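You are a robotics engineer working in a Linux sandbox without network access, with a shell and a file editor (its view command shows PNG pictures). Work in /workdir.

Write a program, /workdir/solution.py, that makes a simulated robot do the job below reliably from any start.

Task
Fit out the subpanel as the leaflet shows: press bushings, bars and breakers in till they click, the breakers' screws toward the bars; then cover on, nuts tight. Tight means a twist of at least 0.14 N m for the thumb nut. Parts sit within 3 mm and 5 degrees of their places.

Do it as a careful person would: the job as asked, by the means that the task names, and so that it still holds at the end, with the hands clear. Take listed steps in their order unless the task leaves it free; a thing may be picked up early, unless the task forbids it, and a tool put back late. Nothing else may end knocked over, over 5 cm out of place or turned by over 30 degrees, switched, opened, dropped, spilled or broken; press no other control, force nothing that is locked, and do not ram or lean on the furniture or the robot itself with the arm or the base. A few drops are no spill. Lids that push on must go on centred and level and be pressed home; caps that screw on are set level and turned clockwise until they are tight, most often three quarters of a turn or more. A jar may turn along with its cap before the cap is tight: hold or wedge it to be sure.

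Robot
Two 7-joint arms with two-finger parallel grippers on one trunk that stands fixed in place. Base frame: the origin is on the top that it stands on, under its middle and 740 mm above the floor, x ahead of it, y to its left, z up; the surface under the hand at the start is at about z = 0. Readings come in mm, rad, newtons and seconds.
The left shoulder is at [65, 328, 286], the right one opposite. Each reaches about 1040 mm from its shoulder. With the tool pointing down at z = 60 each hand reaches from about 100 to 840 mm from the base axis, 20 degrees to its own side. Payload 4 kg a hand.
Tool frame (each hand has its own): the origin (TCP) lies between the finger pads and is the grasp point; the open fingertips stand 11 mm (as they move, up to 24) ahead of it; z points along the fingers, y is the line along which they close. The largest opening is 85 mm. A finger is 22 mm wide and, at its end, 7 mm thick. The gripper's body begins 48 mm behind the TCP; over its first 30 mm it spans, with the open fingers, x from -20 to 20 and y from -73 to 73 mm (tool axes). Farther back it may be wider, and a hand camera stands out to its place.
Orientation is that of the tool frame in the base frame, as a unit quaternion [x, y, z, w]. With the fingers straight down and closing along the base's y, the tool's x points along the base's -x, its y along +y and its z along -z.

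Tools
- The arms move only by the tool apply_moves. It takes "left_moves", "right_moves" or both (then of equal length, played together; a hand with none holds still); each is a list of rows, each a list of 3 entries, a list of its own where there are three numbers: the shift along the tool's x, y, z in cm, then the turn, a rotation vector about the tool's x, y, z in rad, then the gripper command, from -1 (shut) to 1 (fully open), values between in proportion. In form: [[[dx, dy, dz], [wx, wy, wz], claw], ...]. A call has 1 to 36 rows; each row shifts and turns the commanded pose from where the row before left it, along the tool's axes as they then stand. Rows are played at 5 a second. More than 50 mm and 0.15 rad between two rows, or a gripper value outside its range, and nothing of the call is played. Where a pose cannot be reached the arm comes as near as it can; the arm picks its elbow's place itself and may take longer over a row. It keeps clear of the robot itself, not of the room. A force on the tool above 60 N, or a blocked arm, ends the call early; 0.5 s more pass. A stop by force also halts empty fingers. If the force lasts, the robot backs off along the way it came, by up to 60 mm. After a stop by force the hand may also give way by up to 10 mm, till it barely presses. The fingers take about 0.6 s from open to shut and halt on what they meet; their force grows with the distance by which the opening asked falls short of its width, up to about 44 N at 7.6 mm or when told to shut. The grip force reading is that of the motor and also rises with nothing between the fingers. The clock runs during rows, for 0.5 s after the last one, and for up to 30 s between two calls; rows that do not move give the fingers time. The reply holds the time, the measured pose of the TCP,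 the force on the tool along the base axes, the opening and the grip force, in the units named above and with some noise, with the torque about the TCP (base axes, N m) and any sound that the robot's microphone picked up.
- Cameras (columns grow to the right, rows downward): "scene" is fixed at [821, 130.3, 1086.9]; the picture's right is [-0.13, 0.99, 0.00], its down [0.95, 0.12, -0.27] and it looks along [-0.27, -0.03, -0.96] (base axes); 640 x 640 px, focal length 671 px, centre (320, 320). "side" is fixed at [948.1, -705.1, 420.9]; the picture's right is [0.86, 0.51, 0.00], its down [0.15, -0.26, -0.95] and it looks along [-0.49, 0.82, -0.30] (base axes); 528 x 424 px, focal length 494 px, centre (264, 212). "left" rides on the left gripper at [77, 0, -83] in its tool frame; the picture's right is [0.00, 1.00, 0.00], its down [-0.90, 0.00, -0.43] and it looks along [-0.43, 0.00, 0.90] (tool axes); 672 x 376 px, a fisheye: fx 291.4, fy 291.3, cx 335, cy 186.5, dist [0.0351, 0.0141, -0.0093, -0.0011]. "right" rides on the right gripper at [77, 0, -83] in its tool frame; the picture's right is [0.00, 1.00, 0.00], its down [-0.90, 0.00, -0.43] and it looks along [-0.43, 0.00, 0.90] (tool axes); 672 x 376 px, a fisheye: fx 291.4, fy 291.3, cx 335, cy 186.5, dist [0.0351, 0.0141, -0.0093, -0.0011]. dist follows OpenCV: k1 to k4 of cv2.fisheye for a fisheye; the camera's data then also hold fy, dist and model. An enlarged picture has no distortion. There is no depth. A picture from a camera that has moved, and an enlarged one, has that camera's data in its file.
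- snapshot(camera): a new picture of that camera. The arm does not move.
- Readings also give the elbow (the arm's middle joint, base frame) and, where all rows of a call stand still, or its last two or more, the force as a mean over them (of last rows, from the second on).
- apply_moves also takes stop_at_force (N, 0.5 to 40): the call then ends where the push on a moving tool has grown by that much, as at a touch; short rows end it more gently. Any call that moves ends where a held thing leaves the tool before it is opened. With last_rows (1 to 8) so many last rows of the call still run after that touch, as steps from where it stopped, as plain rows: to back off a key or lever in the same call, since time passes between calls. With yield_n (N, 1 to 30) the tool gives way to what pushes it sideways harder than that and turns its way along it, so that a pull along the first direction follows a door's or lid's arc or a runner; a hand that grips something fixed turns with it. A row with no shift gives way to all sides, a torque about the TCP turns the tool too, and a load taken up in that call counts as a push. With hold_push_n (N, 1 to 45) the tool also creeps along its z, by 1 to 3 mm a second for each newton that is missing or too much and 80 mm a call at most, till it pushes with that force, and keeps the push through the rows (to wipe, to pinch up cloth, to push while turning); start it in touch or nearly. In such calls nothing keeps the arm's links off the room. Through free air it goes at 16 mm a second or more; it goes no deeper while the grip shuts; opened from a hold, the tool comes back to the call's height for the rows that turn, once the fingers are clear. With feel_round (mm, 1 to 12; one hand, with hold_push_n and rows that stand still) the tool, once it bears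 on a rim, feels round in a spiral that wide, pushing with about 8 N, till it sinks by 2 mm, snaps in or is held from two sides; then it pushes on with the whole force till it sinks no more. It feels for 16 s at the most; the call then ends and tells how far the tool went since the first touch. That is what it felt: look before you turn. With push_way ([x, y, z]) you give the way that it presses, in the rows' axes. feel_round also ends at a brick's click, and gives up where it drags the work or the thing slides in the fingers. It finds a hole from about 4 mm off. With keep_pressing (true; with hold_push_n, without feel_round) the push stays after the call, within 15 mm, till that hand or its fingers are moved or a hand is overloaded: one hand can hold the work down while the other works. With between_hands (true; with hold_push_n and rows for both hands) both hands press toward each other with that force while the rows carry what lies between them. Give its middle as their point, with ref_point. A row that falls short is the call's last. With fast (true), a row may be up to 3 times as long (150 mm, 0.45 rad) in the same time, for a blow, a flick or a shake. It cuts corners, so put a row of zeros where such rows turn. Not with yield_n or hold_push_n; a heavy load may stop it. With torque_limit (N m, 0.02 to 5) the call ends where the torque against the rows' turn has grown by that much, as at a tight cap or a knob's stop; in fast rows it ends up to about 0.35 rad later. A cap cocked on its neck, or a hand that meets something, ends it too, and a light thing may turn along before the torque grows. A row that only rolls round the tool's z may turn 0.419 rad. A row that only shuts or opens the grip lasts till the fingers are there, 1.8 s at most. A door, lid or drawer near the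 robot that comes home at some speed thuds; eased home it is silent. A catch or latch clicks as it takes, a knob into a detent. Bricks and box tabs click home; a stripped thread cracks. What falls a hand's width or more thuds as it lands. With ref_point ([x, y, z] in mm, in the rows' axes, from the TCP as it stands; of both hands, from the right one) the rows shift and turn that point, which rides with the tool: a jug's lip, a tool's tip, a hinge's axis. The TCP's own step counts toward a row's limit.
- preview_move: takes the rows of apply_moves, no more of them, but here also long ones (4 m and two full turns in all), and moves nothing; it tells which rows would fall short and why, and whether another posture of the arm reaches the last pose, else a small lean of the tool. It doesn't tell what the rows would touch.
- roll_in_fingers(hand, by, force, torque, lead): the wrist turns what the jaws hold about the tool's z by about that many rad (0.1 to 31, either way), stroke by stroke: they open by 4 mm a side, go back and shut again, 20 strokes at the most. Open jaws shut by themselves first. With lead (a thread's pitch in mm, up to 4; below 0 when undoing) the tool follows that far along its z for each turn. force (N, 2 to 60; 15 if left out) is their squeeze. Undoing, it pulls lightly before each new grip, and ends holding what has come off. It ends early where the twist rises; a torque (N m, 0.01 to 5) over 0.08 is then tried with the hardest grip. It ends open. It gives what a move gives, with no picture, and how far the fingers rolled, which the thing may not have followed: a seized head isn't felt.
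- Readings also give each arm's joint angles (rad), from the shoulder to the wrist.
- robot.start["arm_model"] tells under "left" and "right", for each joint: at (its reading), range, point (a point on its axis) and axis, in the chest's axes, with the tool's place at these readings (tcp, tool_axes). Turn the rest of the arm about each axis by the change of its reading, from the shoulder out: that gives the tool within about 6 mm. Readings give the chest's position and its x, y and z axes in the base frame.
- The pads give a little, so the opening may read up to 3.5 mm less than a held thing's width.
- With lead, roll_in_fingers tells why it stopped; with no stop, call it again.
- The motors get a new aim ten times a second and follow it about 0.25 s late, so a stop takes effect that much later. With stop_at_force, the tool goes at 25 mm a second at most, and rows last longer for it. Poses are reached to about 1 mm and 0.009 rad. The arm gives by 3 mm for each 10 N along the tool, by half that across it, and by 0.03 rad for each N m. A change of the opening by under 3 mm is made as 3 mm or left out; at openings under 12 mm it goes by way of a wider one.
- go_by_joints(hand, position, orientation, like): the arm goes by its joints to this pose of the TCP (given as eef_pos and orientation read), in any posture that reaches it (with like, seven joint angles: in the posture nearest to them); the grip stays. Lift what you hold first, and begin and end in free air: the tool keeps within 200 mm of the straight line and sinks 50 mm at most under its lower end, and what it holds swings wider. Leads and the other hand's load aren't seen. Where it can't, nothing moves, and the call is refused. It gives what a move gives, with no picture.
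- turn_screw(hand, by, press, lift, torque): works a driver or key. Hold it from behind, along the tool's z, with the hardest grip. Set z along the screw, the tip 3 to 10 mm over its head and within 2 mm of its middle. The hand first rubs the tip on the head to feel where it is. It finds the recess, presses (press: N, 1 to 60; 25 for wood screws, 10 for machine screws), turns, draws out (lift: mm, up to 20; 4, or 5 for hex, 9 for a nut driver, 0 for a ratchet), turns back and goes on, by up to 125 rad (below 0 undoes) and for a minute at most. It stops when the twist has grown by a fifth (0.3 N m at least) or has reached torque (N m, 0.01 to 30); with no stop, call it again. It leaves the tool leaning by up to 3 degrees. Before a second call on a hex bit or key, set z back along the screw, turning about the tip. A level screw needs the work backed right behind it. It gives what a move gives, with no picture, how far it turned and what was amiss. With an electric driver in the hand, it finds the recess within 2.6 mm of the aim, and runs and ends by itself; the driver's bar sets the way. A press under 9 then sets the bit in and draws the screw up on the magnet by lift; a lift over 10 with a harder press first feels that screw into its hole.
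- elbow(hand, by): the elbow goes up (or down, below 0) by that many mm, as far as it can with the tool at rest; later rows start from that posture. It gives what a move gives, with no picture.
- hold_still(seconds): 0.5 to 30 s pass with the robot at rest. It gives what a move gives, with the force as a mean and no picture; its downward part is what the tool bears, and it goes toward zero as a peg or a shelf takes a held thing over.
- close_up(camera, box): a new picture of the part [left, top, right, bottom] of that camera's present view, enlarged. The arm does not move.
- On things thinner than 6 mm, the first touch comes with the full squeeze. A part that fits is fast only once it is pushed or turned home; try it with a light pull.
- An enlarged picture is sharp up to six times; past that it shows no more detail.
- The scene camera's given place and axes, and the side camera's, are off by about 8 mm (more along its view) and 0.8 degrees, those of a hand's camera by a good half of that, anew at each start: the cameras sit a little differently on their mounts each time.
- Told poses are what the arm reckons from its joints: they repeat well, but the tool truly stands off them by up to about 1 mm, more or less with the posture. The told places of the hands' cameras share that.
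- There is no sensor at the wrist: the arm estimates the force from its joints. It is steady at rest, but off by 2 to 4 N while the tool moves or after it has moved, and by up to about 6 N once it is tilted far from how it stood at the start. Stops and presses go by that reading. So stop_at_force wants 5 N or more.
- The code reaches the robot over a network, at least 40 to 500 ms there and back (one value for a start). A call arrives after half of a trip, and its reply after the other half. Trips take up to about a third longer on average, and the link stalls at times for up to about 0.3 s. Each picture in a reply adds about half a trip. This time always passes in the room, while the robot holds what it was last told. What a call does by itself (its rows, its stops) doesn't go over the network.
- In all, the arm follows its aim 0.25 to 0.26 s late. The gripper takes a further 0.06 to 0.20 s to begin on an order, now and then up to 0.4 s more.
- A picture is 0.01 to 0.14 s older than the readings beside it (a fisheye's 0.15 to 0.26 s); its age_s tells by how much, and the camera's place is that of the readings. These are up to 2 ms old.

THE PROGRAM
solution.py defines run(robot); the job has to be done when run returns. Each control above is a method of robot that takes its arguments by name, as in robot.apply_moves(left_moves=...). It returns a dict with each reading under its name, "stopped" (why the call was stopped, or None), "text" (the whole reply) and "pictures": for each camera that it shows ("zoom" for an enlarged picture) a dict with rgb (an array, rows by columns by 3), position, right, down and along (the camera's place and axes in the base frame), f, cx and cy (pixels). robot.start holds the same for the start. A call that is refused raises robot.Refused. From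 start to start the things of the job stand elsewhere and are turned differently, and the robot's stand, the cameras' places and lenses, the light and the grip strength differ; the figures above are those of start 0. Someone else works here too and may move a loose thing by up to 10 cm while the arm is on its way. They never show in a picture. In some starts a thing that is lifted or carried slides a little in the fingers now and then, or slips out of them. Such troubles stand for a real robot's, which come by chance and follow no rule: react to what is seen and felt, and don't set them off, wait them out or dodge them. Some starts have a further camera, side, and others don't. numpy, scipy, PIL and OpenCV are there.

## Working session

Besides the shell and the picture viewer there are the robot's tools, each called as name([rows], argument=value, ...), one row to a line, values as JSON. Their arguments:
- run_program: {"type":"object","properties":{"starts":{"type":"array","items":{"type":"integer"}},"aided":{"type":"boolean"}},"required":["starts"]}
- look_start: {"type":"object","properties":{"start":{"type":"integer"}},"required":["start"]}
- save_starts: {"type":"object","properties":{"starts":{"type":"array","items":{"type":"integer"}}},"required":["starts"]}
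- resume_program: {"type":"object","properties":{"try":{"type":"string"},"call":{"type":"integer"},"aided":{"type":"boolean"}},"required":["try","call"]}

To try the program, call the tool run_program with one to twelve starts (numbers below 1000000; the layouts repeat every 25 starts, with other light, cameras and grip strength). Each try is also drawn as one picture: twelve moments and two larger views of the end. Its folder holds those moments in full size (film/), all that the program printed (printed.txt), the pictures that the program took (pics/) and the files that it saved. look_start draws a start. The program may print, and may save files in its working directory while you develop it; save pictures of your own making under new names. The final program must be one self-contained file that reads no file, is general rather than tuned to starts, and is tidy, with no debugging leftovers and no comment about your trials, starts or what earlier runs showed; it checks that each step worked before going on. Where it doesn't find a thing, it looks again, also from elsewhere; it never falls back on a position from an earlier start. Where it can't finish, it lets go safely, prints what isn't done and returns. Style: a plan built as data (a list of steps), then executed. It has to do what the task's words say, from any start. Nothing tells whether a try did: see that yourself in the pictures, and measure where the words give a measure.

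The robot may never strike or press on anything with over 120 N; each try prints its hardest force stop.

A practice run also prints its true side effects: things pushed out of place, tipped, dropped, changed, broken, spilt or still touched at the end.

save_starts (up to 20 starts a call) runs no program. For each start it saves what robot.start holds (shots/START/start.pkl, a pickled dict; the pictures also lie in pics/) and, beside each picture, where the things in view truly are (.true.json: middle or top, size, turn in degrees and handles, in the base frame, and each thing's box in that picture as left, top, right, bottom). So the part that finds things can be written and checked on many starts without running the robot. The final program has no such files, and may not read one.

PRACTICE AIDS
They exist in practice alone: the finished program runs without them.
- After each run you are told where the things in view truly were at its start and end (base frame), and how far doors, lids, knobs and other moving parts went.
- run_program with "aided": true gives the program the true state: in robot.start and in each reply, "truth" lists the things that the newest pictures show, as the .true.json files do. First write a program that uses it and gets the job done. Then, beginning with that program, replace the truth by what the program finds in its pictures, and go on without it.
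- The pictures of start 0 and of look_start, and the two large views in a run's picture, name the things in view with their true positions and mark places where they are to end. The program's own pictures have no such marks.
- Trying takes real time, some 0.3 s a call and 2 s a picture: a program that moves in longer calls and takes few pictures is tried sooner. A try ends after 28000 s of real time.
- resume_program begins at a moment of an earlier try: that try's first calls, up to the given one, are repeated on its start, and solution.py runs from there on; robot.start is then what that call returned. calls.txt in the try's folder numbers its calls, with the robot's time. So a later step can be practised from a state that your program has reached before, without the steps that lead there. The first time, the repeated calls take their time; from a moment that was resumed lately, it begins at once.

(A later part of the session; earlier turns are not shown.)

View /workdir/dev/c.png

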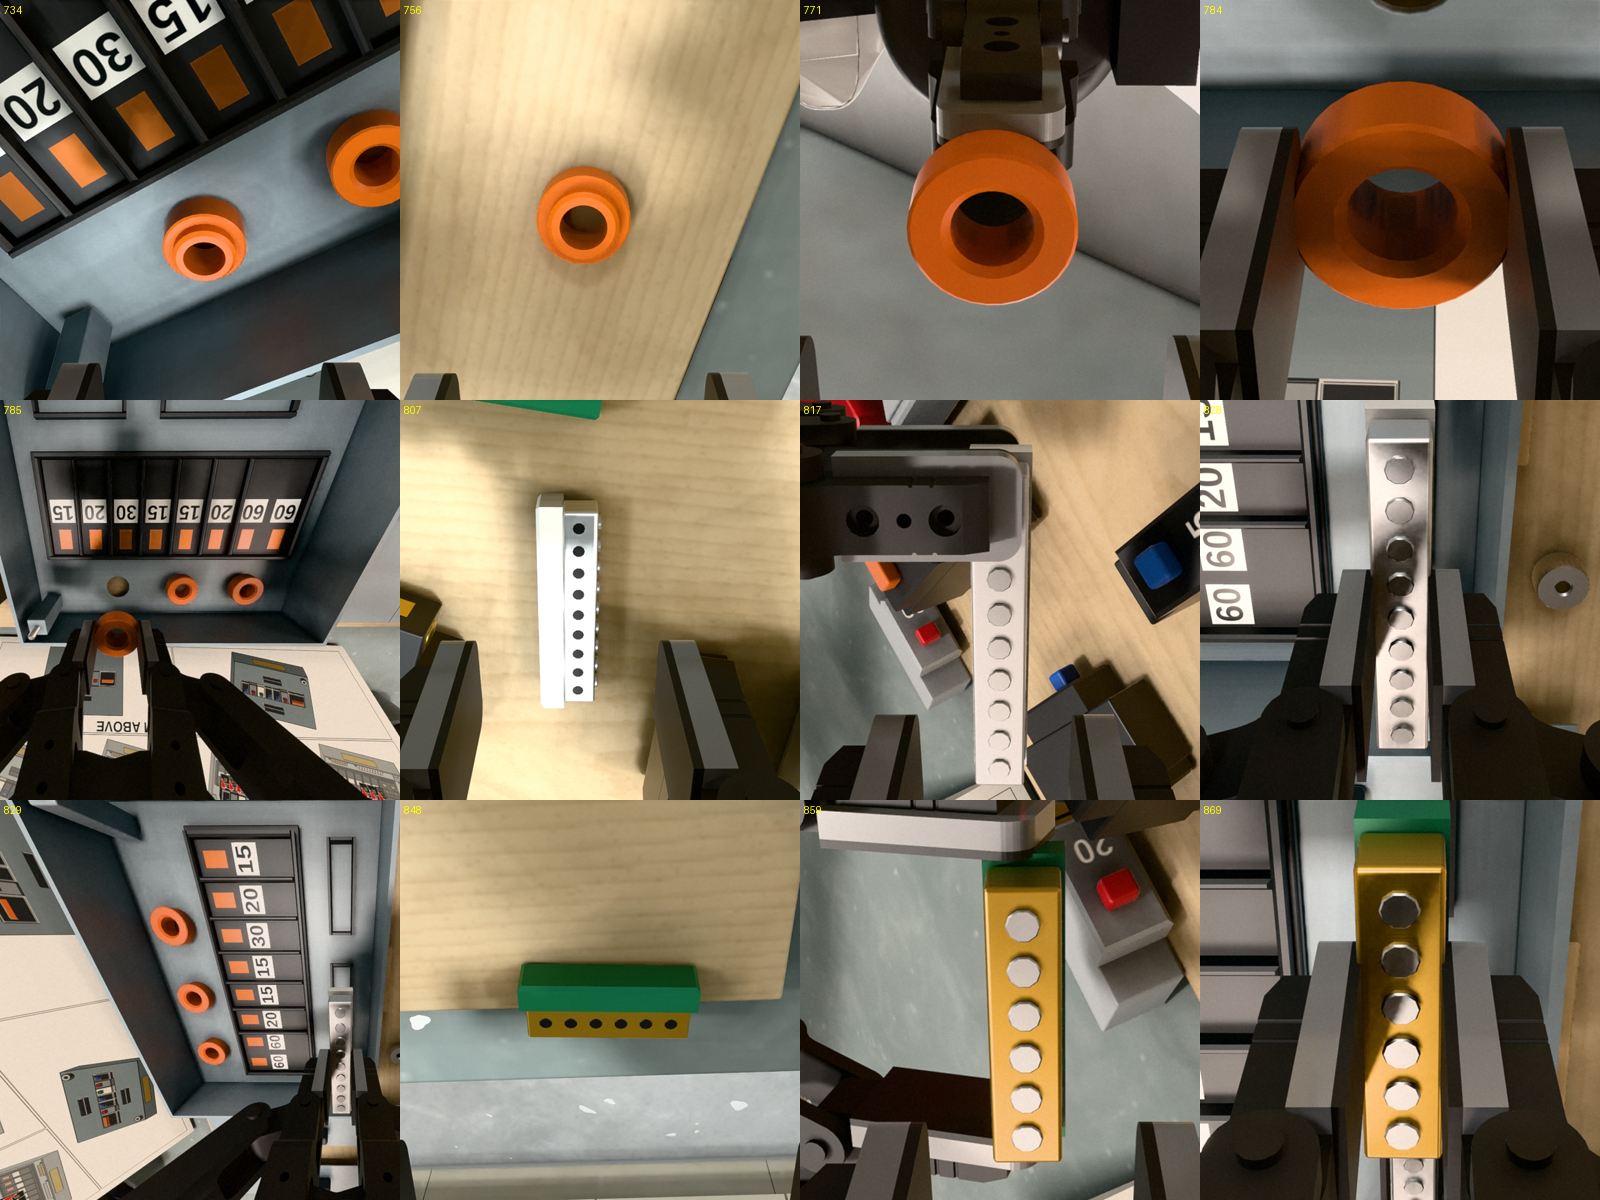

